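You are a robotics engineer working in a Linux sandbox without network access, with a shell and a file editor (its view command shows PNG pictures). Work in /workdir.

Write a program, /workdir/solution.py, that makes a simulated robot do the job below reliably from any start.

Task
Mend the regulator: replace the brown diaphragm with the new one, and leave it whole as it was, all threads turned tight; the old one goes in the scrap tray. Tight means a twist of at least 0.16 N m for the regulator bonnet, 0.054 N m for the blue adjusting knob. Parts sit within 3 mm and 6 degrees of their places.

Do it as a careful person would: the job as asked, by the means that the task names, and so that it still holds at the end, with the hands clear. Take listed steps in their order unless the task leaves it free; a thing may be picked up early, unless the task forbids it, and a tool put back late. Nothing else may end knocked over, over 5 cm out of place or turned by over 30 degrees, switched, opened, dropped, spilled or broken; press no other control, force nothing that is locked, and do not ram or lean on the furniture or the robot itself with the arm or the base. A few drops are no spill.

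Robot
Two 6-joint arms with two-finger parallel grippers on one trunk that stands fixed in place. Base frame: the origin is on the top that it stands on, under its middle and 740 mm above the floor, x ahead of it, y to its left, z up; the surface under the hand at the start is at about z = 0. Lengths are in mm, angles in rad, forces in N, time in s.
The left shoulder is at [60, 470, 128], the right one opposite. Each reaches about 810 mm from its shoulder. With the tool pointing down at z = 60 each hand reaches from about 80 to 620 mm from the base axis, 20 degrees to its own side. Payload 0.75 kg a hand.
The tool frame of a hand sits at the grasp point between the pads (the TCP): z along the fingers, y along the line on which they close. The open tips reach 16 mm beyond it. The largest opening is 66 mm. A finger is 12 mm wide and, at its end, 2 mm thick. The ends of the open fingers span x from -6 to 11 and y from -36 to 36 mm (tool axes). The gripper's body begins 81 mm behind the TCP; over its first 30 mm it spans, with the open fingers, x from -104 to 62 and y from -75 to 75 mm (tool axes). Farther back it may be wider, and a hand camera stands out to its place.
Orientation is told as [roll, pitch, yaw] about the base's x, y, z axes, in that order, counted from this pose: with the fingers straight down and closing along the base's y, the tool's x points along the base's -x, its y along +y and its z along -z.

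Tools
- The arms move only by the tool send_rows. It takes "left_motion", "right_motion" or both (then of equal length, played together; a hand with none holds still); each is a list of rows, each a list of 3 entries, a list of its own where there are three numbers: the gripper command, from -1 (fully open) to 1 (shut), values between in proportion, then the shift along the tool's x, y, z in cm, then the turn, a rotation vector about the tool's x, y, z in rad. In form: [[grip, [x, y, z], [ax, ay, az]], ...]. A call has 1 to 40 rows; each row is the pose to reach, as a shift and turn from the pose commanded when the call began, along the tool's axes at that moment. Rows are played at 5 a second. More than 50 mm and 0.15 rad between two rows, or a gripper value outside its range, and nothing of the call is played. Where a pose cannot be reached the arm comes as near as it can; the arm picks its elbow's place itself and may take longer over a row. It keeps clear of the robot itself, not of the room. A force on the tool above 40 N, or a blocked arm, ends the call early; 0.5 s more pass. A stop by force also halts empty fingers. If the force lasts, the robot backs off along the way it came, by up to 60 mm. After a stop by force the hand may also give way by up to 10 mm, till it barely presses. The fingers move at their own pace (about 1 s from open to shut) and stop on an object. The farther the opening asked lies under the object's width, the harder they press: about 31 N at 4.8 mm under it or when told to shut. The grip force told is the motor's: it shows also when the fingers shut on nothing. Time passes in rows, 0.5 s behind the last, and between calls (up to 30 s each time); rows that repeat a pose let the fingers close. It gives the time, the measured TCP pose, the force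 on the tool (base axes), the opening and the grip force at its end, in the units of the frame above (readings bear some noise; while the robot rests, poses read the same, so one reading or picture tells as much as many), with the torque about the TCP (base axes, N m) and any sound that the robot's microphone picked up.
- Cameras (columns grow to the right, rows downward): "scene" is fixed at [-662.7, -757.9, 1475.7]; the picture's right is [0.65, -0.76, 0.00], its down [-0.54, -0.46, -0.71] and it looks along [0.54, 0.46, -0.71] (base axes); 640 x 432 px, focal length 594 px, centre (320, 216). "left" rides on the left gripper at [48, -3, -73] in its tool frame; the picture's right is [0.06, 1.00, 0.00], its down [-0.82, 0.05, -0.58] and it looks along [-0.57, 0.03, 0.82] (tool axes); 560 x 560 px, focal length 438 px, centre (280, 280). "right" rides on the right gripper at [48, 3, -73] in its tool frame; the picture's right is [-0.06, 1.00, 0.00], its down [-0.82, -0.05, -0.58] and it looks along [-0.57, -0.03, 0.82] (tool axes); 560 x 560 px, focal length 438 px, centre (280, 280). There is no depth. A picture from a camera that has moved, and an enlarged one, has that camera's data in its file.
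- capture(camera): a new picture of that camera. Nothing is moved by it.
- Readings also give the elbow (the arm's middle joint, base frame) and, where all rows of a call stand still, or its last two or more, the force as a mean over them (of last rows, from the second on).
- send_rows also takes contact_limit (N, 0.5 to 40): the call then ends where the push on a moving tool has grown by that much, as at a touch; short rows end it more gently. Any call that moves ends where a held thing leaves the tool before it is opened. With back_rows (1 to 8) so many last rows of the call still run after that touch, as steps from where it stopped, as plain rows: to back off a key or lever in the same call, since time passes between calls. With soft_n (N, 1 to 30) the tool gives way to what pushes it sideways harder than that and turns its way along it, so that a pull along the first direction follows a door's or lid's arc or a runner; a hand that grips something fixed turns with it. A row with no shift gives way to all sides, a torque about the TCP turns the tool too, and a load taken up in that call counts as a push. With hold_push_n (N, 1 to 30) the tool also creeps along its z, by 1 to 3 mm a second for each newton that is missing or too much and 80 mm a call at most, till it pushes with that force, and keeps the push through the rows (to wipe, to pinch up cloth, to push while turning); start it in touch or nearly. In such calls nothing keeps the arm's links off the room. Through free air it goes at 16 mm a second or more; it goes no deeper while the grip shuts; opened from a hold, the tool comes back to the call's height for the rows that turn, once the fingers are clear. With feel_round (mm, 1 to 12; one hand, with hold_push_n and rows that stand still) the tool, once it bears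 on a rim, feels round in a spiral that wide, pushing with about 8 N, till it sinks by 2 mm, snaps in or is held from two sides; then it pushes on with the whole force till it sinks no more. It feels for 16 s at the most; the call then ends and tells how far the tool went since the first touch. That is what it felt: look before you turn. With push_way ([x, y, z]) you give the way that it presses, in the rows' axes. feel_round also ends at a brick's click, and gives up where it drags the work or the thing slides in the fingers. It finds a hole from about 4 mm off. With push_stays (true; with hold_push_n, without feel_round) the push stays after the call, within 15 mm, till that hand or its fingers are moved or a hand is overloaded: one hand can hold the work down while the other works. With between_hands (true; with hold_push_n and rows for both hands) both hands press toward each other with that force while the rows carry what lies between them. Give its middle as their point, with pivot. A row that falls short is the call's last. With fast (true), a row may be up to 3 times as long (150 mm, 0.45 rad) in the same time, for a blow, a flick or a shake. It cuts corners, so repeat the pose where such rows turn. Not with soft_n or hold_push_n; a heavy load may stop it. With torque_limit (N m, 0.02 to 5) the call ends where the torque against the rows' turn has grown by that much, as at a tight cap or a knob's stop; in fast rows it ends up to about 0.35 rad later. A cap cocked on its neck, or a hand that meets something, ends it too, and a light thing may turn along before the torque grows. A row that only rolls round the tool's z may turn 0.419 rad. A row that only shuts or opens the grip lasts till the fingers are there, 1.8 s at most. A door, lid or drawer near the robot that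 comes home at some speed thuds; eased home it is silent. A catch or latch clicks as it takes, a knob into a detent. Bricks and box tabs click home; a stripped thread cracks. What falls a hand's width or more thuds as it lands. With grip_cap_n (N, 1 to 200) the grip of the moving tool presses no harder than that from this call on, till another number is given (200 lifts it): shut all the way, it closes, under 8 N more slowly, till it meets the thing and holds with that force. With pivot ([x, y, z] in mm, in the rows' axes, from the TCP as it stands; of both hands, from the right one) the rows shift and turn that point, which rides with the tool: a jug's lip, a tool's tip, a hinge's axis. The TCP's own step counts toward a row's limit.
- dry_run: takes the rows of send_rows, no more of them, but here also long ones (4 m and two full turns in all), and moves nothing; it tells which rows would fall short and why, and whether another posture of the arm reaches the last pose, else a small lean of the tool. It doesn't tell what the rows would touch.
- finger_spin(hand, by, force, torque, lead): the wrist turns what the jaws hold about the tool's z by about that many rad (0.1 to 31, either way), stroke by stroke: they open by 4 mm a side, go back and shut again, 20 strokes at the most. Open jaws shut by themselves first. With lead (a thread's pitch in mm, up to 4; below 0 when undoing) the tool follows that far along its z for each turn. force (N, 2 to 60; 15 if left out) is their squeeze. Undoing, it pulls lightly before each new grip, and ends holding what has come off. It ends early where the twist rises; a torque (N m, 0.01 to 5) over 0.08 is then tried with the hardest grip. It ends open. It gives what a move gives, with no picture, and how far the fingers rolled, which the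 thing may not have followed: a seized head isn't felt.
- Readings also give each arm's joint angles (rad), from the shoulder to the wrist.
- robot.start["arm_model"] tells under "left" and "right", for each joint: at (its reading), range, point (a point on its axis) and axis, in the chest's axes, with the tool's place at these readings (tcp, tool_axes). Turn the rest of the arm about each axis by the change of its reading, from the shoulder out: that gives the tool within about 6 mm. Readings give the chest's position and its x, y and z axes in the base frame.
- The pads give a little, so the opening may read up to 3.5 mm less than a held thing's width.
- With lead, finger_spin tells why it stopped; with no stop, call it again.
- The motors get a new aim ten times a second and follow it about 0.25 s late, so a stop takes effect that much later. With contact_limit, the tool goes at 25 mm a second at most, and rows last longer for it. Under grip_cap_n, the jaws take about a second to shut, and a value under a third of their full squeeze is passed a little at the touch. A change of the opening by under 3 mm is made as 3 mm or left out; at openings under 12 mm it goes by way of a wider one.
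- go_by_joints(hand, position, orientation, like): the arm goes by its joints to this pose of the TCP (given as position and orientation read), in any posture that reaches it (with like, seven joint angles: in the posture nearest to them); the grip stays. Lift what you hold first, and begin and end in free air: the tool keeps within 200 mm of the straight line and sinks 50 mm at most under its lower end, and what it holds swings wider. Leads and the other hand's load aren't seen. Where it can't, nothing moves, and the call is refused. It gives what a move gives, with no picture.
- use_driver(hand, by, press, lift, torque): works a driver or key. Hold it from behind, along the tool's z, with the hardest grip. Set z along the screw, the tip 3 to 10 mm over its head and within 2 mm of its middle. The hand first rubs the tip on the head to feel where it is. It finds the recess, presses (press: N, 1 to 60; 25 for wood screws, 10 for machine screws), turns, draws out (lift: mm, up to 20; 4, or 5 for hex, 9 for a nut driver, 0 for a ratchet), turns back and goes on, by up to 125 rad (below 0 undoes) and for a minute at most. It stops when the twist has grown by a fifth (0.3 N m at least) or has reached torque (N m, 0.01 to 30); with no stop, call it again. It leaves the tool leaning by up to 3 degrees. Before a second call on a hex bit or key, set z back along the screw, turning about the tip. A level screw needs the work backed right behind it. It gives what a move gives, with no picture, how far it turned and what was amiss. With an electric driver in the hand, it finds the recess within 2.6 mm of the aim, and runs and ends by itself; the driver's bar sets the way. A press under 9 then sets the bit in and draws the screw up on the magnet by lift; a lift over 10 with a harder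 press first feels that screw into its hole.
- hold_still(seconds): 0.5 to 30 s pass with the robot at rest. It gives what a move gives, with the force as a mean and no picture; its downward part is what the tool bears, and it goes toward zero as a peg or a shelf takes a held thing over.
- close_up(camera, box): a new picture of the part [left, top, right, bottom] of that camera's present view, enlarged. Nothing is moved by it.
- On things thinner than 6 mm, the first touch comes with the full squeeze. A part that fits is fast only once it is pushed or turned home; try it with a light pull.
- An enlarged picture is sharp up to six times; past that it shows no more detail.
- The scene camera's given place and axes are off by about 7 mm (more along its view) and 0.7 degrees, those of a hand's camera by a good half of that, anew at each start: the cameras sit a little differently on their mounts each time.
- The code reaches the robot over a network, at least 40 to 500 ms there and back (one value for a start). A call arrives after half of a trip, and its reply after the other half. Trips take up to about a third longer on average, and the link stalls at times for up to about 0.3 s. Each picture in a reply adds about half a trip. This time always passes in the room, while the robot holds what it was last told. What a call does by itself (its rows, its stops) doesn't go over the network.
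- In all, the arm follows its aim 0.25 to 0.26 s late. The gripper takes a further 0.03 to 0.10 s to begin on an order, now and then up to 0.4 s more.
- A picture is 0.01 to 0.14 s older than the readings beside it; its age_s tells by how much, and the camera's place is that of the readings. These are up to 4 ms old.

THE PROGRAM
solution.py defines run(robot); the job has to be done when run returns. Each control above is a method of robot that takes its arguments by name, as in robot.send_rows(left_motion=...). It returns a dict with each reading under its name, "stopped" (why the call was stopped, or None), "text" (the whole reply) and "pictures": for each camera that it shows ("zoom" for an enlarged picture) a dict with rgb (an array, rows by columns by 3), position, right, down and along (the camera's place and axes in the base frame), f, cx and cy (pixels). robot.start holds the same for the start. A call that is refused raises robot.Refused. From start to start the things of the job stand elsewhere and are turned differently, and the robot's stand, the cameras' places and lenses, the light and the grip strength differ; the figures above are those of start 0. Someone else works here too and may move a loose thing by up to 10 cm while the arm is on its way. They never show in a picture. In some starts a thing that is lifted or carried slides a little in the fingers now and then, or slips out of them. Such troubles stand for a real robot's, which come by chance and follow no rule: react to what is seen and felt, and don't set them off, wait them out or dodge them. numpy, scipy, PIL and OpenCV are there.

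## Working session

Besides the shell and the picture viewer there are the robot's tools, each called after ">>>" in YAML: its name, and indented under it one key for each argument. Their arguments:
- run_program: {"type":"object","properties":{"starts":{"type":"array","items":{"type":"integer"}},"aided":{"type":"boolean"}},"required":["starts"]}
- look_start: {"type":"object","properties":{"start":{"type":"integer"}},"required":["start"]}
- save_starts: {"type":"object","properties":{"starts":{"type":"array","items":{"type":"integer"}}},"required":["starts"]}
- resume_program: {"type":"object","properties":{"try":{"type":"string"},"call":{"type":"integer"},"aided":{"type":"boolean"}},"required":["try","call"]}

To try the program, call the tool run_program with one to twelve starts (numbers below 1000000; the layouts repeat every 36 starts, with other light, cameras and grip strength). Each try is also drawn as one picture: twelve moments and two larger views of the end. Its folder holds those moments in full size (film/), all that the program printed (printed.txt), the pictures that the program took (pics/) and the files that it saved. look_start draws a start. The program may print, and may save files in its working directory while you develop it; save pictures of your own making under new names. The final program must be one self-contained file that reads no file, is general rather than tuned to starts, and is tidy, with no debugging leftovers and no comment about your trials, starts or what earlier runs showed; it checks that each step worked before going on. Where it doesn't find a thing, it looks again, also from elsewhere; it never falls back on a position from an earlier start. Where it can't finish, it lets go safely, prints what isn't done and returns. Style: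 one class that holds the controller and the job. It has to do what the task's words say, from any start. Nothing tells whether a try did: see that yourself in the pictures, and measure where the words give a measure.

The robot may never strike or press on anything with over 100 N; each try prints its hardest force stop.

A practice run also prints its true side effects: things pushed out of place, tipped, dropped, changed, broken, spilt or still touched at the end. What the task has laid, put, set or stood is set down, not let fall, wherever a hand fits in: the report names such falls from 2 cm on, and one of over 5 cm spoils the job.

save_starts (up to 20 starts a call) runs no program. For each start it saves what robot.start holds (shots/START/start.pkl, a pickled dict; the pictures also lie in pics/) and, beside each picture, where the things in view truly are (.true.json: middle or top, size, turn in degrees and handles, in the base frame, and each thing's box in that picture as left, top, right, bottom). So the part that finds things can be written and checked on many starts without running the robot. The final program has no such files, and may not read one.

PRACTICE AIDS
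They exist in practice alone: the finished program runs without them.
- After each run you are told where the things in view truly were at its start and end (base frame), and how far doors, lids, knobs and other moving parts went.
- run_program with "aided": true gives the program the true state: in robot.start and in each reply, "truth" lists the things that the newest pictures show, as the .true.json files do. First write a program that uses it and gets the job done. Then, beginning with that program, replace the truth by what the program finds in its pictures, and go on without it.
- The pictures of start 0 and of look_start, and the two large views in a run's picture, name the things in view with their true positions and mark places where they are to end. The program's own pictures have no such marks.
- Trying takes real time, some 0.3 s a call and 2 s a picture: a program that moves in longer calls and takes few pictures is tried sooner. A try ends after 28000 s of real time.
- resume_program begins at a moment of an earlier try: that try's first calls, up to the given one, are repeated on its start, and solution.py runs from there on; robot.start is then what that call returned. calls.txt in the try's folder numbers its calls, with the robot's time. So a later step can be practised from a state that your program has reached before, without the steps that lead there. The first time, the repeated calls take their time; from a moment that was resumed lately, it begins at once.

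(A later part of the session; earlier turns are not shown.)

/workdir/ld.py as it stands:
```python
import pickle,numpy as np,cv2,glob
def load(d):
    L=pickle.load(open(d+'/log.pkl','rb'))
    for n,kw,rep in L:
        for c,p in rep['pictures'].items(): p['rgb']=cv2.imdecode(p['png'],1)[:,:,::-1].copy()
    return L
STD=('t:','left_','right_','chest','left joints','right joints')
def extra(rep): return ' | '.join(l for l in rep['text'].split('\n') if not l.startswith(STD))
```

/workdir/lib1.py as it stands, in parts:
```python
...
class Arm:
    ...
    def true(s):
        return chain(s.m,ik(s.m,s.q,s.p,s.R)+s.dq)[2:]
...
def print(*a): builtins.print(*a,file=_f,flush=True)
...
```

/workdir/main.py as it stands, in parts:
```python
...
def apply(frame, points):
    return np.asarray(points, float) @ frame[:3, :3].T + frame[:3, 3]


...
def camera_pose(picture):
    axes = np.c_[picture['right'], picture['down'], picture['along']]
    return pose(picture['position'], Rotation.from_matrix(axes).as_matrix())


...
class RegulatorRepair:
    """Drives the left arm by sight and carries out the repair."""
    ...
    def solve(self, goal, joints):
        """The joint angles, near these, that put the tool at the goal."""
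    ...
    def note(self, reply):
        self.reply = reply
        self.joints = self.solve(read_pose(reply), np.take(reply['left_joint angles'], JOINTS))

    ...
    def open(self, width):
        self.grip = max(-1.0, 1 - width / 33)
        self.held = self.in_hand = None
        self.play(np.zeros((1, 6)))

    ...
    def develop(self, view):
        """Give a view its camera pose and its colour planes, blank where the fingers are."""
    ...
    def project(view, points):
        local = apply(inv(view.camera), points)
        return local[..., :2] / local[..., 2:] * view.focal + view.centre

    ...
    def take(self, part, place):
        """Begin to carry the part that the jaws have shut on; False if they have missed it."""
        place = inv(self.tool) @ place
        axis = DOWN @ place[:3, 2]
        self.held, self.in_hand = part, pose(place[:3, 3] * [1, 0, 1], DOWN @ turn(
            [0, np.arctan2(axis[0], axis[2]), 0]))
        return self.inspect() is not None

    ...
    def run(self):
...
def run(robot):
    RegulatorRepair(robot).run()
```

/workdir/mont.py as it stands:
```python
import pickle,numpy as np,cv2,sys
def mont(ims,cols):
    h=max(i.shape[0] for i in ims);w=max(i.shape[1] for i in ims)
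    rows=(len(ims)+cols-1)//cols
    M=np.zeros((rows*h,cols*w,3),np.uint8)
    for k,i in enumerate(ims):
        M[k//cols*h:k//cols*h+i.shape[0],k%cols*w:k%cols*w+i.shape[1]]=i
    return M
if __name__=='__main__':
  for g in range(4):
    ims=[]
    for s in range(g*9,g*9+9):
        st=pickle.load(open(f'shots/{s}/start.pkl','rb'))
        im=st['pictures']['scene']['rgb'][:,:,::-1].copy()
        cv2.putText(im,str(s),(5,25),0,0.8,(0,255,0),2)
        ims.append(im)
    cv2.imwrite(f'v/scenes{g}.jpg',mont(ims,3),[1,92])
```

```bash
cd /workdir && sed -n 330,740p main.py
```

```text
        end = None if goal is None else self.posture(goal)
        if end is None:
            return False
        change = end - start
        swing = abs(change[[0, 3, 5]]).sum() + abs(change[1] + change[2] + change[4])
        count = int(1.6 * max(norm(goal[:3, 3] - here) / pace, swing / 0.1)) + 2
        path = []
        for share in (1 - np.cos(np.linspace(0, np.pi, count + 1)[1:])) / 2:
            joints = start + share * change
            waypoint = pose(here + share * (goal[:3, 3] - here), self.chain(joints)[0][:3, :3])
            path.append(self.solve(waypoint, joints) - self.offsets)
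        return self.follow(np.array(path), abs(change) > 0.001)

    def nudge(self, change, learn=True, pace=0.012):
        count = int(abs(change).max() / pace) + 1
        path = self.joints + np.linspace(0, 1, count + 1)[1:, None] * change
        return self.follow(path, change != 0, learn)

    def settle(self, goal, across, along=1.0, point=PADS, tries=14):
        """Bring a point of the tool to where the goal has it, within these tolerances.

        Every joint that moves adds some scatter, so each step uses the most promising few.
        """
        weights = 1 / np.array([across, across, along, 0.02, 0.02, 0.06])
        for remaining in range(tries, -1, -1):
            tool, jacobian = self.chain(self.joints + self.offsets)
            jacobian[:3] += np.cross(jacobian[3:].T, tool[:3, :3] @ point).T
            jacobian *= weights[:, None]
            error = difference(goal @ pose(point), tool @ pose(point)) * weights
            if max(norm(error[:2]), abs(error[2]), norm(error[3:5]), abs(error[5])) < 1:
                return True
            if not remaining or norm(error[:3] / weights[:3]) > 25:
                return False
            options = []
            for chosen in list(itertools.product((False, True), repeat=6))[1:]:
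                chosen, change = np.array(chosen), np.zeros(6)
                change[chosen] = np.linalg.lstsq(jacobian[:, chosen], error, rcond=None)[0]
                scatter = (jacobian ** 2).sum(0) * (0.0013 ** 2 * chosen + (0.05 * change) ** 2)
                options.append((((jacobian @ change - error) ** 2).sum() + scatter.sum(), change))
            if not self.nudge(min(options, key=lambda option: option[0])[1]):
                return False

    def swing(self, rise, joints, point):
        """The turn of the shoulder alone that lifts a point of the tool by this much."""
        tool, jacobian = self.chain(joints)
        lever = jacobian[:3, 1] + np.cross(jacobian[3:, 1], tool[:3, :3] @ point)
        return np.eye(6)[1] * rise / lever[2]

    def creep(self, height, point):
        """Lower a point of the tool by the shoulder alone; False if something bears it up."""
        stalls = 0
        for _ in range(10):
            before = apply(self.tool, point)[2]
            if before < height + 0.4:
                return True
            depth = min(2.5, before - height + 0.3)
            change = self.swing(-depth - 1.5 * stalls, self.joints + self.offsets, point)
            moved = self.nudge(change, learn=False, pace=0.005)
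            stalls = stalls + 1 if before - apply(self.tool, point)[2] < 0.25 * depth else 0
            if not moved or stalls > 2:
                break
        return False

    def roll(self, angle, pace=0.4, advance=0.0, **options):
        """Roll the tool about its axis, clockwise from above, and advance along it."""
        shares = np.linspace(0, 1, int(np.ceil(abs(angle) / pace)) + 1)[1:]
        return self.play(np.outer(shares, [0, 0, advance, 0, 0, angle]), **options)

    def open(self, width):
        self.grip = max(-1.0, 1 - width / 33)
        self.held = self.in_hand = None
        self.play(np.zeros((1, 6)))

    def shut(self, squeeze):
        self.grip = 1.0
        self.play(np.zeros((2, 6)), grip_cap_n=squeeze)

    def gripping(self, width):
        return abs(self.reply['left_finger_gap'] - width) < 4

    def clear_right_hand(self):
        """Send the right hand to its own side if it stands over the left hand's table."""
        tool = read_pose(self.robot.start, 'right')
        if tool[1, 3] > -350:
            above = np.array([*tool[:2, 3], max(tool[2, 3], SAFE_HEIGHT + 30)])
            aside = np.array([above[0], -self.shoulder[1], above[2]])
            path = np.r_[np.linspace(tool[:3, 3], above, 7)[1:], np.linspace(above, aside, 25)[1:]]
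            rows = [[-1, (apply(inv(tool), point) / 10).tolist(), [0, 0, 0]] for point in path]
            self.note(self.robot.send_rows(right_motion=rows))

    # ------------------------------------------------------------ keeping clear

    def obstacles(self, ignore=None):
        """The known things on the table as upright cylinders (x, y, radius, top)."""
        bulk = [(0, 0, 32, 62), (0, -55, 20, 50), (0, -95, 20, 55), (0, 45, 15, 50),
                *((*gauge[:2], 26, 53) for gauge in GAUGES)]
        found = [(*apply(self.regulator, [x, y, 0])[:2], *size) for x, y, *size in bulk]
        for part in (NEW, OLD, SPRING, BONNET, TRAY):
            if part.name in self.places and part is not ignore and part is not self.held:
                x, y, z = self.places[part.name][:3, 3]
                found.append((x, y, part.radius, z + part.height))
        return np.array(found)

    def hull(self):
        """Points on the hand and on the foot of what it holds, in the tool frame."""
        if not self.held:
            return HULL
        foot = arc(self.held.radius, np.zeros(3), 0, np.pi, 8, None)[0]
        return np.r_[HULL, apply(self.in_hand, foot)]

    def crowding(self, tool, ignore=None):
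        """A cost for the hand standing here: near known things, the robot, or over clutter."""
        points = apply(tool, HULL)
        things = np.r_[self.obstacles(ignore), [(0, 0, 45, 900), (*self.shoulder[:2], 90, 400)]]
        beside = norm(points[:, None, :2] - things[:, :2], axis=2) - things[:, 2]
        room = np.maximum(beside, points[:, 2:] - things[:, 3]).min(0)
        cells = ((points[-25:, :2] - MAP_CORNER[:2]) / MAP_CELL).T[::-1]
        clutter = map_coordinates(maximum_filter(self.table < 0, 15), cells, order=0)
        return (np.maximum(0, 25 - room) ** 2).sum() / 10 + clutter.sum()

    def travel(self, goal):
        """Go up, across and down to a goal, no higher than it takes to clear what is between."""
        if goal is None:
            return False
        here, hull = self.tool, self.hull()
        things = self.obstacles()
        height = 0.0
        for share, end in itertools.product(np.linspace(0, 1, 30), (here, goal)):
            position = (here[:3, 3] + share * (goal[:3, 3] - here[:3, 3])) * [1, 1, 0]
            points = apply(pose(position, end[:3, :3]), hull)
            beside = norm(points[:, None, :2] - things[:, :2], axis=2) - things[:, 2]
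            floor = np.where(beside < 20, things[:, 3], 15).max(1)
            height = max(height, (floor + 10 - points[:, 2]).max())
        pace = 18.0 if self.held else 28.0
        for corner in (here, goal):
            if corner[2, 3] < height - 3:
                over = raised(corner, height - corner[2, 3])
                if self.posture(over) is None:
                    over = self.stance(over[:3, 3], bearing(-corner[:3, 0]))
                if not self.move(over, pace):
                    return False
        return self.move(goal, pace)

    # ------------------------------------------------------------ pictures

    def look(self):
        picture = self.robot.capture(camera='left')['pictures']['left']
        joints = self.solve(camera_pose(picture) @ inv(self.read_mount), self.joints)
        view = Record(rgb=picture['rgb'], joints=joints, gap=self.reply['left_finger_gap'],
                      focal=picture['f'], centre=np.array([picture['cx'], picture['cy']]) - 0.5)
        return self.develop(view)

    def develop(self, view):
        """Give a view its camera pose and its colour planes, blank where the fingers are."""
        view.tool = self.chain(view.joints + self.offsets)[0]
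        view.camera = view.tool @ self.mount
        image = view.rgb.astype(np.float32) / self.gain
        red, green, blue = np.moveaxis(image, 2, 0) / (cv2.blur(image.mean(2), (41, 41)) + 30)
        warmth = red - blue
        view.planes = dict(
            dark=-0.6 * (red + green), white=blue, blue=-warmth, green=2 * green - red - blue,
            black=-0.6 * (red + green) - 1.5 * warmth, brown=3 * red - 4.65 * green + 1.65 * blue,
            brass=2 * np.minimum(warmth, 0.3) + 0.3 * red,
            yellow=(green - blue) / (red + green + blue + 0.1))
        fingers = np.zeros(red.shape, np.uint8)
        for side in (-1, 1):
            edge = self.project(view, apply(view.tool, finger_corners(view.gap, side)))
            edge[[0, 4]] = edge[[1, 3]] + 3000 * unit(edge[[0, 4]] - edge[[1, 3]])
            cv2.fillPoly(fingers, [np.int32(edge)], 1)
        view.free = 1 - cv2.dilate(fingers, np.ones((9, 9), np.uint8))
        return view

    @staticmethod
    def project(view, points):
        local = apply(inv(view.camera), points)
        return local[..., :2] / local[..., 2:] * view.focal + view.centre

    @staticmethod
    def flatten(view, image, corner, cell, size):
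        """An image resampled on a level grid that begins at a corner; zero outside the picture."""
        lens = np.array([[view.focal, 0, view.centre[0]], [0, view.focal, view.centre[1]], [0, 0, 1]])
        grid = np.array([[cell, 0, corner[0]], [0, cell, corner[1]], [0, 0, corner[2]], [0, 0, 1]])
        return cv2.warpPerspective(image, lens @ inv(view.camera)[:3] @ grid, size,
                                   flags=cv2.INTER_LINEAR | cv2.WARP_INVERSE_MAP)

    def scan(self, view, outline, centre, half):
        """The place near a centre where an upright outline matches best, and how well (0 to 1)."""
        eye = view.camera[:3, 3] - centre
        points, tangents, planes, _ = outline(eye)
        inward = 2.2 * unit(np.cross(eye - points, tangents))
        corner, size = centre - [half, half, 0], (int(2 * half / 1.5) + 1,) * 2
        score = 0
        for point, shift, plane in zip(points[::2] + corner, inward[::2], planes[::2]):
            inner, outer = (self.flatten(view, view.planes[plane], point + side * shift, 1.5, size)
                            for side in (1, -1))
            free = self.flatten(view, view.free, point, 1.5, size)
            score = score + np.clip((inner - outer) / 0.2, -0.5, 1) * free
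        row, column = np.unravel_index(score.argmax(), score.shape)
        return corner + 1.5 * np.array([column, row, 0]), score.max() / len(points[::2])

    def candidates(self, view, outline, centre, reach):
        """Likely places of an outline within reach of a centre, the likeliest first."""
        tiles = np.arange(-round(reach / 100 - 0.01), round(reach / 100 - 0.01) + 1) * 100.0
        found = []
        for x, y in itertools.product(tiles, tiles):
            local = apply(inv(view.camera), centre + [x, y, 0])
            if norm(local[:2]) < local[2] + 60 and local[2] > 60:
                found.append(self.scan(view, outline, centre + [x, y, 0], min(reach, 50)))
        return [place for place, score in sorted(found, key=lambda hit: -hit[1]) if score > 0.35]

    def edges(self, view, frame, outline, reach):
        """Seek each edge point across its edge: whether found, where, and the edge's normal."""
        points, tangents, planes, _ = outline
        pixels = self.project(view, apply(frame, points))
        along = unit(self.project(view, apply(frame, points + 0.1 * tangents)) - pixels)
        normals = np.c_[-along[:, 1], along[:, 0]]
        offsets = np.arange(-reach - 1, reach + 1.01, 0.5)
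        profiles = np.zeros((len(points), len(offsets)))
        for plane, slide in itertools.product(set(planes), (-1, 0, 1)):
            own = planes == plane
            at = (pixels + slide * along)[own, None] + normals[own, None] * offsets[:, None]
            profiles[own] += map_coordinates(view.planes[plane], np.moveaxis(at, 2, 0)[::-1],
                                             order=1, mode='nearest') / 3
        slopes = profiles[:, :-4] - profiles[:, 4:]
        best = np.clip(slopes.argmax(1), 1, slopes.shape[1] - 2)
        before, peak, after = (slopes[np.arange(len(best)), best + step] for step in (-1, 0, 1))
        fraction = np.clip((before - after) / (2 * (before - 2 * peak + after) - 1e-9), -1, 1)
        found = (peak > 0.06) & (peak >= before) & (peak >= after)
        return found, pixels + normals * (offsets[best + 2] + fraction / 2)[:, None], normals

    def fit(self, view, shape, guess, spread, reaches, masked=True):
        """Refine a pose until the outline lies on the picture's edges.

        spread tells how far the guess may be off, along and about its own axes. The result
        holds the pose and the number and share of visible points that met an edge.
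        """
        frame, prior = guess, 1 / np.square(spread)
        for reach in reaches:
            eye = apply(inv(frame), view.camera[:3, 3])
            outline, scale = shape(eye), view.focal / norm(eye)
            pixels = self.project(view, apply(frame, outline[0]))
            seen = ((pixels > 3) & (pixels < np.array(view.free.shape[::-1]) - 4)).all(1)
            if masked:
                seen[seen] = view.free[tuple(pixels[seen].astype(int).T[::-1])]
            if seen.sum() < 15:
                return Record(pose=guess, hits=0, share=0.0)
            outline = [column[seen] for column in outline]
            points, slack = outline[0], outline[3] * scale
            found, targets, normals = self.edges(
                view, frame, outline, max(2, round(reach * scale + slack.max())))
            for _ in range(4):
                relative = inv(view.camera) @ frame
                local = apply(relative, points)
                misses = ((self.project(view, apply(frame, points)) - targets) * normals).sum(1)
                slopes = np.c_[normals, -(normals * local[:, :2]).sum(1) / local[:, 2]]
                slopes = slopes * view.focal / local[:, 2:] @ relative[:3, :3]
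                jacobian = np.c_[slopes, np.cross(points, slopes)]
                weights = found / (max(0.4, reach * scale / 6) ** 2 + slack ** 2 + misses ** 2) / 4
                step = -np.linalg.solve(
                    jacobian.T @ (jacobian * weights[:, None]) + np.diag(prior),
                    jacobian.T @ (weights * misses) + prior * difference(inv(guess) @ frame, np.eye(4)))
                frame = frame @ pose(step[:3], turn(step[3:]))
        good = found & (abs(misses) < max(1.0, 0.4 * scale) + 1.5 * slack)
        return Record(pose=frame, hits=good.sum(), share=good.mean())

    def chart(self, view):
        """Enter in the table's map what this view shows bare (1) and what cluttered (-1)."""
        shade = cv2.GaussianBlur(view.planes['dark'], (0, 0), 1.2)
        slope = np.hypot(cv2.Sobel(shade, -1, 1, 0), cv2.Sobel(shade, -1, 0, 1)) / 8
        busy = (slope > 0.035) | (abs(view.planes['blue']) > 0.25) | (view.planes['green'] > 0.2)
        marks = np.where(cv2.dilate(np.uint8(busy), np.ones((5, 5), np.uint8)), -1, 1)
        marks = np.float32(marks * cv2.erode(view.free, np.ones((15, 15), np.uint8)))
        flat = self.flatten(view, marks, MAP_CORNER, MAP_CELL, MAP_SIZE)
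        local = apply(inv(view.camera), self.cells())
        update = (abs(flat) > 0.9) & (local[..., 2] > 0.8 * norm(local, axis=2) - 20)
        update &= norm(local, axis=2) < 1.5 * view.camera[2, 3]
        self.table[update] = np.sign(flat[update])

    @staticmethod
    def cells():
        columns, rows = np.meshgrid(*map(np.arange, MAP_SIZE))
        return MAP_CORNER + MAP_CELL * np.stack([columns, rows, 0 * rows], 2)

    def vantage(self, target, distance, yaw):
        """A tool pose from which the camera sees a target, clear of the fingers."""
        for lean in np.arange(0, 0.8, 0.07):
            tool = self.leaning(target, yaw, lean)
            tool[:3, 3] -= tool[:3, :3] @ (self.mount[:3, 3] + distance * GAZE)
            if self.posture(tool) is not None:
                return tool
        return None

    def survey(self, near=None):
        """Views from the survey stations, beginning with those closest to a place."""
        stations = STATIONS if near is None else sorted(STATIONS, key=lambda station: norm(
            apply(upright([*station[:2], 0], station[2]), [90, 0, 0])[:2] - near[:2, 3]))
        for x, y, yaw in stations:
            self.ascend(SAFE_HEIGHT - 40)
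            if self.move(self.stance([x, y, SAFE_HEIGHT], yaw)):
                yield self.look()

    def ascend(self, height):
        tool = self.tool
        if tool[2, 3] < height:
            self.move(self.stance([*tool[:2, 3], height], bearing(-tool[:3, 0])))

    @staticmethod
    def underfoot(view, height=0.0):
        """The point at this height that the camera's gaze falls on."""
        gaze = view.tool[:3, :3] @ GAZE
        return view.camera[:3, 3] + gaze * (height - view.camera[2, 3]) / gaze[2]

    # ------------------------------------------------------------ the regulator

    def spot_regulator(self, view):
        """The regulator's pose in a view, known by its pair of gauges and its plate, or None."""
        guesses = [] if self.regulator is None else [self.regulator]
        centre = self.underfoot(view, GAUGES[0, 2])
        faces = self.candidates(view, gauge_outline, centre, 120 if guesses else 220)[:5]
        for first, second in itertools.permutations(faces, 2):
            if abs(norm(second - first) - norm(GAUGES[1] - GAUGES[0])) < 10:
                between = upright((first + second) / 2, bearing(second - first) - np.pi / 2)
                guesses.append(between @ pose(-GAUGES.mean(0)))
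        fits = [self.fit(view, regulator_outline, guess, [15, 15, 15, 0.06, 0.06, 0.06],
                         [7, 5, 3, 2, 1]) for guess in guesses]
        fits = [fit for fit in fits if fit.share > 0.72 and fit.hits > 60]
        return max(fits, key=lambda fit: fit.hits).pose if fits else None

    def find_regulator(self):
        for view in itertools.chain(self.survey(), self.survey()):
            middle = np.median(view.rgb[:180].reshape(-1, 3), axis=0)
            self.gain = np.float32(middle / middle.mean())
            found = self.spot_regulator(self.develop(view))
            if found is not None:
                self.regulator = upright([*found[:2, 3], 0], bearing(found[:3, 0]))
                return
        raise RuntimeError('the regulator was not found')

    def calibrate(self):
        """Learn the joints' offsets and the camera's mount from views round the regulator."""
        views, sights = [], []
        rolls = (0.6, 1.5, 2.3, 1.1, 0.0, -0.8, -1.6, -2.4, -1.9, -1.1, -0.4, 0.4)
        leans = itertools.cycle(((0, 0), (0.2, 0), (0, 0.2), (-0.2, 0), (0, -0.2)))
        for roll, lean in zip(rolls * 2, leans):
            target = apply(self.regulator, [25, 0, 40])
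            rotation = turn([*lean, 0]) @ turn((roll + bearing(target - self.shoulder)) * UP) @ DOWN
            tool = pose(target - rotation @ (self.mount[:3, 3] + 290 * GAZE), rotation)
            if not self.move(raised(tool, max(0.0, 220 - tool[2, 3]))):
                continue
            views.append(self.look())
            found = self.spot_regulator(views[-1])
            if found is not None:
                sights.append((views[-1].joints, inv(views[-1].camera) @ found))
                self.adjust(sights, None)
            if len(sights) == len(rolls):
                break
        if len(sights) < 6:
            raise RuntimeError('the regulator could not be seen well enough')
        self.adjust(sights, self.find_fingertips(views))
        for view in views:
            self.chart(self.develop(view))

    def find_fingertips(self, views):
        """The point between the fingertips in the camera's frame, from the views' mean picture."""
        view = self.develop(Record(**{**vars(views[0]), 'rgb': np.mean([v.rgb for v in views], 0)}))
        fit = self.fit(view, partial(finger_outline, gap=view.gap), view.tool @ pose(TIPS),
                       [5, 5, 5, 0.005, 0.005, 0.005], [9, 6, 3, 1.5, 0.7, 0.4], masked=False)
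        return apply(inv(view.camera), fit.pose[:3, 3]) if fit.share > 0.7 else None

    def adjust(self, sights, fingertips):
        """Fit offsets, mount and the regulator's place to all sightings."""
        def unpack(x):
            mount = pose(self.read_mount[:3, 3] + x[6:9], turn(x[9:12]) @ self.read_mount[:3, :3])
            return x[:6], mount, upright(x[12:15], x[15])

        def misses(x):
            offsets, mount, regulator = unpack(x)
            terms = [difference(self.chain(joints + offsets)[0] @ mount @ seen, regulator)
                     / [0.5, 0.5, 0.5, 0.003, 0.003, 0.003] for joints, seen in sights]
            if fingertips is not None:
                terms.append((apply(mount, fingertips) - TIPS) / 0.3)
            expected = np.repeat([0.012, 0.05, 4, 0.006], 3)
            return np.r_[np.concatenate(terms), x[:12] / expected, x[14]]

        start = np.r_[self.offsets, difference(self.mount, self.read_mount),
                      self.regulator[:3, 3], bearing(self.regulator[:3, 0])]
        scale = np.r_[np.repeat([0.01, 0.01, 1, 0.01, 1], 3), 0.01]
        best = least_squares(misses, start, x_scale=scale, loss='soft_l1', f_scale=2, max_nfev=25)
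        self.offsets, self.mount, self.regulator = unpack(best.x)

    def site(self, view):
        """The regulator's pose as this close view shows it, free of the arm's own small errors."""
        fit = self.fit(view, regulator_outline, self.regulator, [1.5, 1.5, 1, 0.002, 0.002, 0.006],
                       [3, 1.5, 0.8, 0.6])
        return fit.pose if fit.hits > 20 and fit.share > 0.6 else self.regulator

    def mounted(self, place):
        return apart(place, self.regulator) < 20 and place[2, 3] > 40

    # ------------------------------------------------------------ finding parts

    def detect(self, view, part, near, reach):
        """A part's pose in a view, within reach of a place, or None."""
        if part is TRAY:
            return self.detect_tray(view, near[:3, 3], reach)
        spread = [4, 4, 2.5, 0.08, 0.08, 0.001]
        guesses = itertools.chain([near] * (reach < 100), (
            pose(place) for centre, half in ((near[:3, 3], reach), (near[:3, 3] * [1, 1, 0], reach))
            for place in self.candidates(view, part.outline, centre, half)[:3]))
        for guess in guesses:
            fit = self.fit(view, part.outline, guess, spread, [4, 2.5, 1.5, 0.8, 0.6])
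```

```bash
cd /workdir && sed -n 740,1140p main.py
```

```text
            fit = self.fit(view, part.outline, guess, spread, [4, 2.5, 1.5, 0.8, 0.6])
            if fit.share > 0.55 and fit.hits > 35:
                return fit.pose
        return None

    def detect_tray(self, view, centre, reach):
        """The middle of a tray-sized patch of yellow near a centre, or None."""
        corner = np.array([centre[0] - reach - 60, centre[1] - reach - 60, TRAY.height / 2])
        marks = np.float32(np.where(view.planes['yellow'] > 0.24, 1, -1) * self.open_view(view))
        flat = self.flatten(view, marks, corner, 2.0, (int(reach + 60),) * 2)
        disc = np.float32(np.hypot(*np.mgrid[-30:31, -30:31]) < 30)
        score = cv2.filter2D(flat, -1, disc / disc.sum(), borderType=cv2.BORDER_CONSTANT)
        if score.max() < 0.35:
            return None
        row, column = np.unravel_index(score.argmax(), score.shape)
        return pose([corner[0] + 2 * column, corner[1] + 2 * row, 0])

    def open_view(self, view):
        """The mask of a view's pixels that neither the fingers nor the held part cover."""
        mask = view.free.copy()
        if self.held:
            rims = [arc(self.held.radius + 2, z * UP, 0, np.pi, 16, None)[0]
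                    for z in (0, min(self.held.height, 40))]
            pixels = self.project(view, apply(view.tool @ self.in_hand, np.concatenate(rims)))
            cv2.fillConvexPoly(mask, cv2.convexHull(np.int32(pixels)), 0)
        return mask

    def search(self, part):
        """Survey the table for a part; a second view from aside tells it from a picture of it."""
        last = self.places.pop(part.name, None)
        for view in self.survey(last):
            if not self.held:
                self.chart(view)
            found = self.detect(view, part, pose(self.underfoot(view)), 220)
            if found is None:
                continue
            for yaw in bearing(found[:3, 3] - self.shoulder) + np.array([0.6, -0.6, 0.0]):
                tool = self.vantage(found[:3, 3], 400, yaw)
                if tool is not None and apart(tool, view.tool) > 50 and self.move(
                        raised(tool, max(0.0, SAFE_HEIGHT - 10 - tool[2, 3]))):
                    second = self.look()
                    again = self.detect(second, part, found, 40)
                    if again is not None and apart(again, found) < (35 if part is TRAY else 8):
                        self.places[part.name] = again
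                        if not self.held:
                            self.chart(second)
                        return
                    break
        raise RuntimeError(f'the {part.name} was not found')

    def relocate(self, part):
        """Look for a part that is not where it was: first round that place, then everywhere."""
        last = self.places[part.name]
        self.ascend(SAFE_HEIGHT - 40)
        tool = self.vantage(last[:3, 3] * [1, 1, 0], 400, bearing(last[:3, 3] - self.shoulder))
        if self.move(tool):
            view = self.look()
            found = self.detect(view, part, last, 130)
            if found is not None:
                self.places[part.name] = found
                return
        self.search(part)

    def bare_spot(self, part):
        """A bare place on the table near the regulator, with room for the hand."""
        cells = self.cells()[::5, ::5].reshape(-1, 3)
        bare = distance_transform_edt(self.table > 0)[::5, ::5].ravel() * MAP_CELL
        things = self.obstacles()
        room = norm(cells[:, None, :2] - things[:, :2], axis=2) - things[:, 2]
        wanted = np.where(things[:, 3] > 80, 105, 55 + part.height / 2)
        cost = norm(cells - self.regulator[:3, 3], axis=1)
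        cost += 10 * np.maximum(0, part.radius + 25 - bare)
        cost += 3 * np.maximum(0, wanted - room).max(1)
        cost += 3 * np.maximum(0, apply(inv(self.regulator), cells)[:, 0] + 20)
        cost += 3 * np.maximum(0, 170 - norm(cells, axis=1))
        cost += 3 * np.maximum(0, abs(norm((cells - self.shoulder)[:, :2], axis=1) - 350) - 160)
        return pose(cells[cost.argmin()])

    # ------------------------------------------------------------ handling parts

    def grasp_pose(self, part, point, attempt=0):
        """The best reachable tool pose with the pads at a point, or None."""
        outward = bearing(point - self.shoulder)
        if self.mounted(pose(point)):
            options = [(bearing(self.regulator[:3, 0]) - 0.8 * (attempt % 2), 0.0, 0.0)]
        else:
            options = [(outward + roll, 0.0, 2 * abs(roll - attempt % 3 * 0.6))
                       for roll in np.arange(-2.4, 2.5, 0.3)]
            options += [(outward, lean, 200 + lean) for lean in np.arange(0.07, 0.8, 0.07)]
        tools = []
        for yaw, lean, cost in options:
            tool = self.leaning(point + 8 * np.sin(lean) * UP, yaw, lean) @ pose(-PADS)
            tools.append((cost + (0 if lean else self.crowding(tool, part)), tool))
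        for _, tool in sorted(tools, key=lambda option: option[0]):
            if all(self.posture(tool @ pose(-back * UP)) is not None
                   for back in (-5, part.height - part.pinch + 30)):
                return tool
        return None

    def pick(self, part, attempt):
        """Take hold of a part, looking at it anew on the way down."""
        self.open(part.opening)
        place = self.places[part.name]
        grasp = self.grasp_pose(part, apply(place, part.pinch * UP), attempt)
        if grasp is None:
            raise RuntimeError(f'the {part.name} is out of reach')
        above = part.height - part.pinch + 24
        if not self.travel(grasp @ pose(-above * UP)):
            return False
        for back in (above, 0, 0):
            found = self.detect(self.look(), part, place, 40)
            if found is None or (back == 0 and apart(found, place) > 6):
                self.move(self.tool @ pose(-(above - back) * UP), 12)
                self.relocate(part)
                return False
            shift = apply(found, part.pinch * UP) - apply(place, part.pinch * UP)
            place = self.places[part.name] = found
            grasp = pose(shift) @ grasp
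            if norm(shift) > 15:
                return False
            if back:
                self.settle(grasp @ pose(-back * UP), 2.0, 3.0)
                self.move(raised(grasp, 2), 8)
            elif self.settle(grasp, 0.9, 1.0, tries=0):
                break
            if not self.settle(grasp, 0.7, 0.8) and not self.settle(grasp, 2.0, 2.0, tries=0):
                return False
        self.shut(part.squeeze)
        return self.take(part, place)

    def take(self, part, place):
        """Begin to carry the part that the jaws have shut on; False if they have missed it."""
        place = inv(self.tool) @ place
        axis = DOWN @ place[:3, 2]
        self.held, self.in_hand = part, pose(place[:3, 3] * [1, 0, 1], DOWN @ turn(
            [0, np.arctan2(axis[0], axis[2]), 0]))
        return self.inspect() is not None

    def inspect(self):
        """Measure how the held part sits in the hand. Gives the view, or None if it is gone."""
        part = self.held
        if self.gripping(part.width):
            view = self.look()
            pivot = pose(apply(inv(self.in_hand), PADS))
            best = None
            for lean in (0, 0.15, -0.15, 0.3, -0.3, 0.5, -0.5):
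                guess = view.tool @ self.in_hand @ pivot @ pose(rotation=turn([0, lean, 0])) @ inv(pivot)
                fit = self.fit(view, part.outline, guess, [3, 0.7, 3, 0.015, 0.08, 0.001],
                               [4, 2.5, 1.5, 0.8, 0.6])
                if best is None or fit.hits > best.hits + 3:
                    best = fit
                if best.share > 0.7:
                    break
            if best.share > 0.45:
                self.in_hand = inv(view.tool) @ best.pose
            self.places[part.name] = view.tool @ self.in_hand
            return view
        self.places[part.name] = self.tool @ self.in_hand
        self.open(part.opening)
        return None

    def lift(self, height):
        """Raise the held part straight up till its foot is at this height."""
        rise = height - (self.tool @ self.in_hand)[2, 3]
        goal = raised(self.tool, rise)
        if self.posture(goal) is None:
            goal = self.tool @ pose(-rise * UP)
        return rise < 0 or self.move(goal, 8)

    def release(self, part):
        """Let go and draw the hand straight back; the part's pose as then seen, or None."""
        place = self.tool @ self.in_hand
        self.nudge(np.zeros(6))
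        self.open(part.opening)
        self.move(self.tool @ pose(-(part.height - part.pinch + 26) * UP), 8)
        view = self.look()
        found = self.detect(view, part, place, 40)
        self.places[part.name] = place if found is None else found
        return view, found

    def set_down(self, part, spot):
        """Stand the held part on the table or the tray's floor."""
        grasp = self.grasp_pose(part, apply(spot, part.pinch * UP))
        if grasp is None:
            return False
        for height in (TRAY.height + 10 if spot[2, 3] else 22, 4):
            goal = grasp if tilt(grasp) > 0.03 else upright(
                spot[:3, 3], bearing(-grasp[:3, 0])) @ inv(self.in_hand)
            foot = goal @ self.in_hand
            goal = pose(spot[:3, 3] - foot[:3, 3] + (height + part.radius * np.sin(tilt(foot))) * UP) @ goal
            if not (self.travel(goal) if height > 4 else self.move(goal, 8)):
                return False
            view = self.inspect()
            if view is None or (height > 4 and spot[2, 3] and not self.over_tray(view, spot)):
                return False
        foot = self.tool @ self.in_hand
        self.creep(spot[2, 3] + part.radius * np.sin(tilt(foot)) - 0.5, self.in_hand[:3, 3])
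        return True

    def over_tray(self, view, spot):
        """Whether all that a view shows round a spot is the tray's yellow."""
        marks = np.float32(np.where(view.planes['yellow'] > 0.2, 1, -1) * self.open_view(view))
        flat = self.flatten(view, marks, spot[:3, 3] - [34, 34, 0], 2.0, (35, 35))
        return (flat > 0.5).sum() > max(40, 12 * (flat < -0.5).sum())

    def park(self, part):
        if not self.set_down(part, self.bare_spot(part)):
            return False
        found = self.release(part)[1]
        return found is not None and tilt(found) < 0.15

    def discard(self, part):
        spot = raised(self.places[TRAY.name], TRAY.floor)
        if not self.set_down(part, spot):
            if self.held:
                self.relocate(TRAY)
            return False
        view, found = self.release(part)
        return found is not None and apart(found, spot) < 25

    def install(self, part):
        """Lower the held part into its place in the regulator, guided by sight of both."""
        if tilt(self.in_hand) > 0.14:
            self.park(part)
            return False
        site = self.regulator
        clear = self.obstacles()
        clear = clear[norm(clear[:, :2] - site[:2, 3], axis=1) < 20, 3].max() + 8
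        if not self.travel(raised(site, clear + 4) @ inv(self.in_hand)):
            return False
        hover = part.entry + 2.3
        for height in [clear] + [hover + 12] * int(clear > hover + 25) + [hover] * 4:
            view = self.inspect()
            if view is None:
                return False
            site, foot = self.site(view), self.in_hand[:3, 3]
            entry = self.posture(raised(site, part.entry) @ inv(self.in_hand))
            if height == hover:
                goal = self.chain(entry + self.swing(hover - part.entry, entry, foot))[0]
                if self.settle(goal, 1.3 * part.play, 1.0, foot, tries=0):
                    break
            else:
                goal = raised(site, height) @ inv(self.in_hand)
            if self.tool[2, 3] > goal[2, 3] + 7:
                self.move(raised(goal, 3), 6)
            self.settle(goal, part.play if height == hover else 1.0, 0.8 if height == hover else 2, foot)
        self.creep(site[2, 3] + part.drop, foot)
        if self.inspect() is None:
            return False
        if self.places[part.name][2, 3] > site[2, 3] + part.drop + 1.5 or tilt(self.places[part.name]) > 0.1:
            self.lift(hover + 6)
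            return False
        view, found = self.release(part)
        if found is None:
            return False
        seated = inv(self.site(view)) @ found
        return norm(seated[:2, 3]) < 1.8 and abs(seated[2, 3] - part.seat) < 2 and tilt(seated) < 0.07

    def bring(self, part, deliver):
        """Pick a part up and deliver it, starting over whenever a check fails."""
        for attempt in range(8):
            if self.held is None:
                if not self.pick(part, attempt):
                    continue
                place = self.places[part.name]
                if not self.lift(place[2, 3] + (18 if self.mounted(place) else 12)) or not self.inspect():
                    continue
            elif self.inspect() is None:
                continue
            if deliver(part):
                return
        raise RuntimeError(f'the {part.name} could not be put in its place')

    # ------------------------------------------------------------ threads

    def grip_thread(self, thread, wrist):
        """Shut the jaws on the knob or the bonnet, on its axis and with the wrist at this angle."""
        self.open(BONNET.opening)
        self.roll(self.joints[5] - wrist)
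        yaw = bearing(-self.tool[:3, 0])
        goal = upright(apply(self.regulator, thread.pinch * UP), yaw) @ pose(rotation=DOWN) @ pose(-PADS)
        if abs(goal[2, 3] - self.tool[2, 3]) > 8:
            self.move(goal, 10)
        self.settle(goal, 0.8, 1.5)
        self.shut(200)
        if not self.gripping(BONNET.width + 1):
            raise RuntimeError(f'the {thread.name} could not be gripped')

    def knob_height(self):
        """Rise off the knob and measure the height of its top."""
        self.open(BONNET.opening)
        over = raised(self.regulator, 180) @ pose(rotation=DOWN)
        self.ascend(over[2, 3])
        self.move(over)
        view = self.look()
        site = self.site(view)
        fit = self.fit(view, bonnet_outline, raised(site, 53), [0.2, 0.2, 5, 0.002, 0.002, 0.001],
                       [5, 3, 1.5, 0.8])
        return (inv(site) @ fit.pose)[2, 3] + BONNET.height if fit.share > 0.4 else np.nan

    def unscrew(self, thread, angle):
        strokes = int(np.ceil(angle / 4.4))
        for _ in range(strokes):
            self.grip_thread(thread, 1.7 - angle / strokes)
            self.roll(-angle / strokes, 0.25, -angle / strokes * PITCH / (2 * np.pi))

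    def tighten(self, thread):
        """Turn in strokes till the twist rises, then in small steps till it is high enough."""
        for _ in range(int(thread.turns * 2 * np.pi / 3.8) + 5):
            self.grip_thread(thread, 2.2)
            if self.roll(3.8, 0.1, 3.8 * PITCH / (2 * np.pi), torque_limit=thread.brake):
                continue
            twists = [self.twist()]
            while len(twists) < 12 and np.mean(twists[-2:]) < thread.twist:
                self.roll(0.035)
                twists.append(self.twist())
            if np.mean(twists[-2:]) >= thread.least:
                self.nudge(np.zeros(6))
                return
        raise RuntimeError(f'the {thread.name} did not come tight')

    def twist(self):
        return self.reply['left_ft_torque'][2]

    # ------------------------------------------------------------ the job

    def prepare(self):
        self.clear_right_hand()
        self.find_regulator()
        self.calibrate()
        for part, height in ((OLD, OLD.seat), (SPRING, SPRING.seat), (BONNET, 52)):
            self.places[part.name] = raised(self.regulator, height)
        self.search(NEW)
        self.search(TRAY)

    def back_off_knob(self):
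        self.travel(raised(self.regulator, 185) @ pose(rotation=DOWN))
        self.closed_height = self.knob_height()
        missing = KNOB_THREAD.turns
        for _ in range(3):
            self.unscrew(KNOB_THREAD, 2 * np.pi * missing)
            missing = KNOB_THREAD.turns - (self.knob_height() - self.closed_height) / PITCH
            if not missing > 0.8:
                return
        raise RuntimeError('the knob did not turn')

    def remove_bonnet(self):
        angle = 2 * np.pi * BONNET_THREAD.turns
        for _ in range(5):
            self.unscrew(BONNET_THREAD, angle)
            before = self.tool
            self.move(raised(before, 7) @ upright([0, 0, 0], -0.15), 2)
            if self.tool[2, 3] > before[2, 3] + 4:
                self.take(BONNET, raised(self.regulator, BONNET.seat + self.tool[2, 3] - before[2, 3]))
                if self.held:
                    self.lift(SPRING.seat + SPRING.height + 8)
                return self.bring(BONNET, self.park)
            self.move(before, 2)
            angle = 4.0
        raise RuntimeError('the bonnet did not come off')

    def close_up(self):
        self.tighten(BONNET_THREAD)
        self.tighten(KNOB_THREAD)
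        if abs(self.knob_height() - self.closed_height) > 1.2:
            raise RuntimeError('the knob does not stand at its former height')

    def withdraw(self):
        """Put down whatever is still held and take the hand clear."""
        if self.held:
            self.park(self.held)
        self.open(66)
        self.ascend(SAFE_HEIGHT - 40)

    def run(self):
        steps = [('find the regulator, the new diaphragm and the tray', self.prepare),
                 ('back off the knob', self.back_off_knob),
                 ('take off the bonnet', self.remove_bonnet),
                 ('take out the spring', partial(self.bring, SPRING, self.park)),
                 ('scrap the brown diaphragm', partial(self.bring, OLD, self.discard)),
                 ('fit the new diaphragm', partial(self.bring, NEW, self.install)),
                 ('put back the spring', partial(self.bring, SPRING, self.install)),
                 ('put back the bonnet', partial(self.bring, BONNET, self.install)),
                 ('tighten the bonnet and the knob', self.close_up)]
        try:
            while steps:
                steps[0][1]()
                steps.pop(0)
            print('The regulator is mended.')
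        except (RuntimeError, self.robot.Refused) as trouble:
            print(f'Stopped: {trouble}. Not done: ' + '; '.join(name for name, _ in steps) + '.')
        self.withdraw()


def run(robot):
    RegulatorRepair(robot).run()
```

```bash
cd /workdir && cat > rp.py <<'E'
# offline replay: runs the present main.py against a log until call N (or divergence); gives the job object
import sys,glob,numpy as np,cv2
from ld import load
import importlib
class Stop(BaseException): pass
class Fake:
    class Refused(Exception): pass
    def __init__(s,L,upto): s.L=L;s.start=L[0][2];s.i=0;s.upto=upto
    def __getattr__(s,n):
        def g(**kw):
            s.i+=1
            if s.i>s.upto or s.i>=len(s.L): raise Stop()
            assert s.L[s.i][0]==n,(s.i,s.L[s.i][0],n)
            return s.L[s.i][2]
        return g
def rundir(p): return sorted(glob.glob('runs/%s*'%p))[-1]
def replay(p,upto,mod='main'):
    M=importlib.import_module(mod)
    L=load(rundir(p));f=Fake(L,upto);job=M.RegulatorRepair(f)
    try: job.run()
    except Stop: pass
    return M,job,L
def view_at(M,job,L,i):
    p=L[i][2]['pictures']['left']
    j=max(k for k in range(i+1) if 'left_joint angles' in L[k][2])
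    rep=L[j][2]
    q=job.solve(M.camera_pose(p)@np.linalg.inv(job.read_mount),np.take(rep['left_joint angles'],M.JOINTS))
    v=M.Record(rgb=p['rgb'],joints=q,gap=rep['left_finger_gap'],focal=p['f'],centre=np.array([p['cx'],p['cy']])-.5)
    return job.develop(v)
def overlay(M,job,v,shape,frame,im=None,col=(0,255,0),z=1):
    if im is None: im=cv2.resize(v.rgb[:,:,::-1],None,fx=z,fy=z,interpolation=cv2.INTER_CUBIC).copy()
    eye=M.apply(np.linalg.inv(frame),v.camera[:3,3])
    for p in job.project(v,M.apply(frame,shape(eye)[0])):
        cv2.circle(im,tuple(np.int32(np.round(((p+.5)*z-.5)*16))),16*max(1,z//2),col,-1,cv2.LINE_AA,4)
    return im
E
cat > t2.py <<'E'
from rp import *
from mont import mont
M,job,L=replay('024',48)
o=[]
for i in (41,43,46,49,51,53):
    v=view_at(M,job,L,i)
    y=v.planes['yellow']
    o+= [v.rgb[:,:,::-1].copy(),cv2.cvtColor(np.uint8(np.clip(y*500+50,0,255)),8)]
    print(i,np.percentile(y,[50,90,95,98,99]))
cv2.imwrite('v/a.jpg',cv2.resize(mont(o,4),None,fx=.7,fy=.7,interpolation=3))
print(job.gain)
E
python3 t2.py
```

```text
41 [0.01097881 0.05043377 0.10076818 0.25092791 0.26097545]
43 [0.01159949 0.06267444 0.22523262 0.24911612 0.28155432]
46 [0.00078855 0.02437999 0.06562477 0.2565694  0.27489816]
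49 [0.007053   0.06222253 0.19214418 0.24321296 0.26348448]
51 [0.00330083 0.03387618 0.23265518 0.25532725 0.27812705]
53 [0.00681034 0.06192293 0.19829764 0.24255681 0.26587485]
[1.0452756 1.0098425 0.9448819]
```

View /workdir/v/a.jpg

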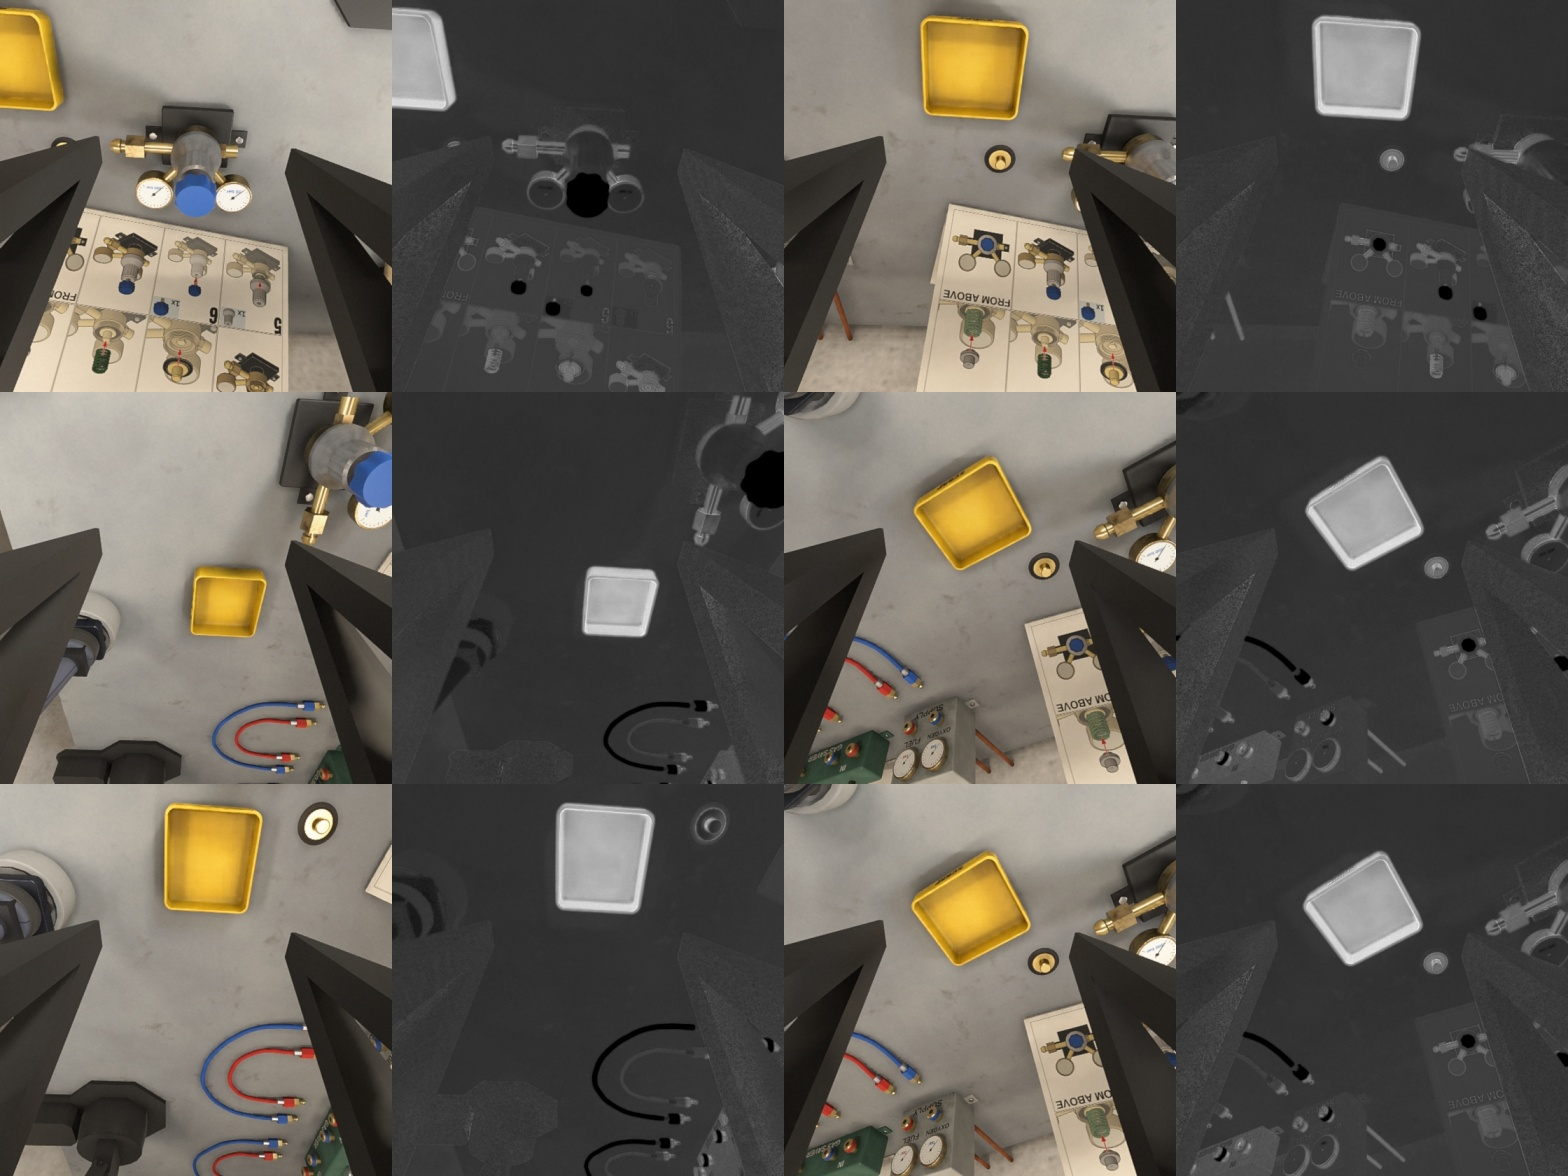

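```bash
cd /workdir && ls shots/0 shots/0/pics; cat > t3.py <<'E'
import json,glob,cv2,numpy as np
for s in range(36):
    out=[]
    for cam in('left','right'):
        f=glob.glob(f'shots/{s}/pics/*{cam}.png')[0]
        T=json.load(open(f[:-4]+'.true.json'))
        T=T if isinstance(T,list) else T.get('things',T)
        im=cv2.imread(f)[:,:,::-1].astype(np.float32)
        m=np.median(im[:180].reshape(-1,3),0);im/=m/m.mean()
        r,g,b=np.moveaxis(im,2,0)/(cv2.blur(im.mean(2),(41,41))+30)
        y=(g-b)/(r+g+b+.1)
        for t in T:
            if 'tray' in t['name'] and 'scrap' in t['name']:
                l,tp,rr,bt=map(int,t['box']);p=y[max(tp,0):bt,max(l,0):rr];p=p[p>.1]
                if p.size>800: out.append((cam,p.size,np.percentile(p,[5,25,50,95]).round(2).tolist()))
    if out: print(s,out)
E
python3 t3.py
```

```text
shots/0:
pics
start.pkl

shots/0/pics:
000_left.json
000_left.png
000_left.true.json
000_right.json
000_right.png
000_right.true.json
000_scene.json
000_scene.png
000_scene.true.jsonTraceback (most recent call last):
  File "/workdir/t3.py", line 14, in <module>
    l,tp,rr,bt=map(int,t['box']);p=y[max(tp,0):bt,max(l,0):rr];p=p[p>.1]
                       ~^^^^^^^
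KeyError: 'box'
```

```bash
cd /workdir && python3 -c "
import json;T=json.load(open('shots/8/pics/000_left.true.json'));print(str(T)[:900])"; sed -i "s/t\['box'\]/t[[k for k in t if 'box' in k or 'pict' in k][0]]/" t3.py; python3 t3.py
```

```text
{'time_s': 0.0, 'things': [{'name': 'new diaphragm', 'centre': [332.0, 93.0, 9.0], 'size': [44.0, 44.0, 18.0], 'yaw': -124.0, 'tilt': 0, 'foot_top_z': [0.0, 18.0]}, {'name': 'regulator bonnet', 'centre': [300.0, 270.0, 84.0], 'size': [59.0, 59.0, 64.0], 'yaw': -90.0, 'tilt': 0, 'foot_top_z': [52.0, 116.0], 'box': [140, 0, 201, 79]}, {'name': 'blue adjusting knob', 'centre': [300.0, 270.0, 129.0], 'size': [42.0, 42.0, 40.0], 'yaw': -90.0, 'tilt': 0, 'foot_top_z': [109.0, 149.0], 'box': [73, 0, 167, 93]}, {'name': 'scrap tray', 'top': [214.0, 51.0, 4.0], 'size': [104.0, 94.0], 'yaw': -91.0}, {'name': 'leaflet', 'centre': [545.0, 211.0, 133.0], 'size': [420.0, 193.0, 265.0], 'yaw': -101.0, 'tilt': 0, 'foot_top_z': [0.0, 265.0], 'box': [0, 176, 350, 560]}, {'name': 'red hose plug', 'centre': [418.0, -410.0, 9.0], 'size': [20.0, 17.0, 56.0], 'yaw': -90.0, 'tilt': 90, 'foot_top_z': [0.0, 17.0]Traceback (most recent call last):
  File "/workdir/t3.py", line 14, in <module>
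    l,tp,rr,bt=map(int,t[[k for k in t if 'box' in k or 'pict' in k][0]]);p=y[max(tp,0):bt,max(l,0):rr];p=p[p>.1]
                         ~~~~~~~~~~~~~~~~~~~~~~~~~~~~~~~~~~~~~~~~~~~^^^
IndexError: list index out of range
```

```bash
cd /workdir && cat > t3.py <<'E'
import json,glob,cv2,numpy as np
for s in range(36):
    out=[]
    for cam in('left','right'):
        f=glob.glob(f'shots/{s}/pics/*{cam}.png')[0]
        im=cv2.imread(f)[:,:,::-1].astype(np.float32)
        m=np.median(im[:180].reshape(-1,3),0);im/=m/m.mean()
        r,g,b=np.moveaxis(im,2,0)/(cv2.blur(im.mean(2),(41,41))+30)
        y=(g-b)/(r+g+b+.1)
        k=cv2.erode(np.uint8(cv2.blur(y,(5,5))>.11),np.ones((25,25),np.uint8))
        if k.sum()>100:
            p=y[cv2.dilate(k,np.ones((19,19),np.uint8))>0];out.append((cam,p.size,np.percentile(p,[1,25,50,95]).round(2).tolist(),m.tolist()))
    if out: print(s,out)
E
python3 t3.py
```

```text
1 [('right', 21894, [0.15, 0.2, 0.22, 0.35], [104.0, 97.0, 74.0])]
4 [('right', 5070, [0.22, 0.24, 0.25, 0.35], [131.0, 126.0, 121.0])]
5 [('left', 6530, [0.12, 0.23, 0.25, 0.31], [174.0, 172.0, 182.0])]
11 [('left', 978, [0.18, 0.23, 0.24, 0.33], [182.0, 167.0, 156.0])]
13 [('right', 10058, [0.2, 0.23, 0.24, 0.32], [133.0, 129.0, 123.0])]
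15 [('right', 1590, [0.11, 0.21, 0.23, 0.32], [164.0, 149.0, 138.0])]
16 [('right', 18436, [0.17, 0.22, 0.24, 0.32], [188.0, 170.0, 146.0])]
20 [('left', 1177, [0.11, 0.12, 0.12, 0.19], [143.0, 137.0, 143.0]), ('right', 22018, [0.18, 0.22, 0.23, 0.3], [120.0, 109.0, 91.0])]
24 [('left', 7222, [0.11, 0.22, 0.24, 0.31], [178.0, 172.0, 174.0])]
25 [('left', 1185, [0.23, 0.26, 0.27, 0.29], [130.0, 133.0, 137.0])]
26 [('right', 3718, [0.22, 0.24, 0.26, 0.34], [108.0, 92.0, 83.0])]
28 [('right', 19025, [0.17, 0.21, 0.23, 0.34], [138.0, 123.0, 104.0])]
33 [('left', 479, [0.2, 0.22, 0.26, 0.35], [152.0, 147.0, 148.0])]
34 [('left', 4197, [0.21, 0.24, 0.25, 0.33], [136.0, 124.0, 111.0])]
```

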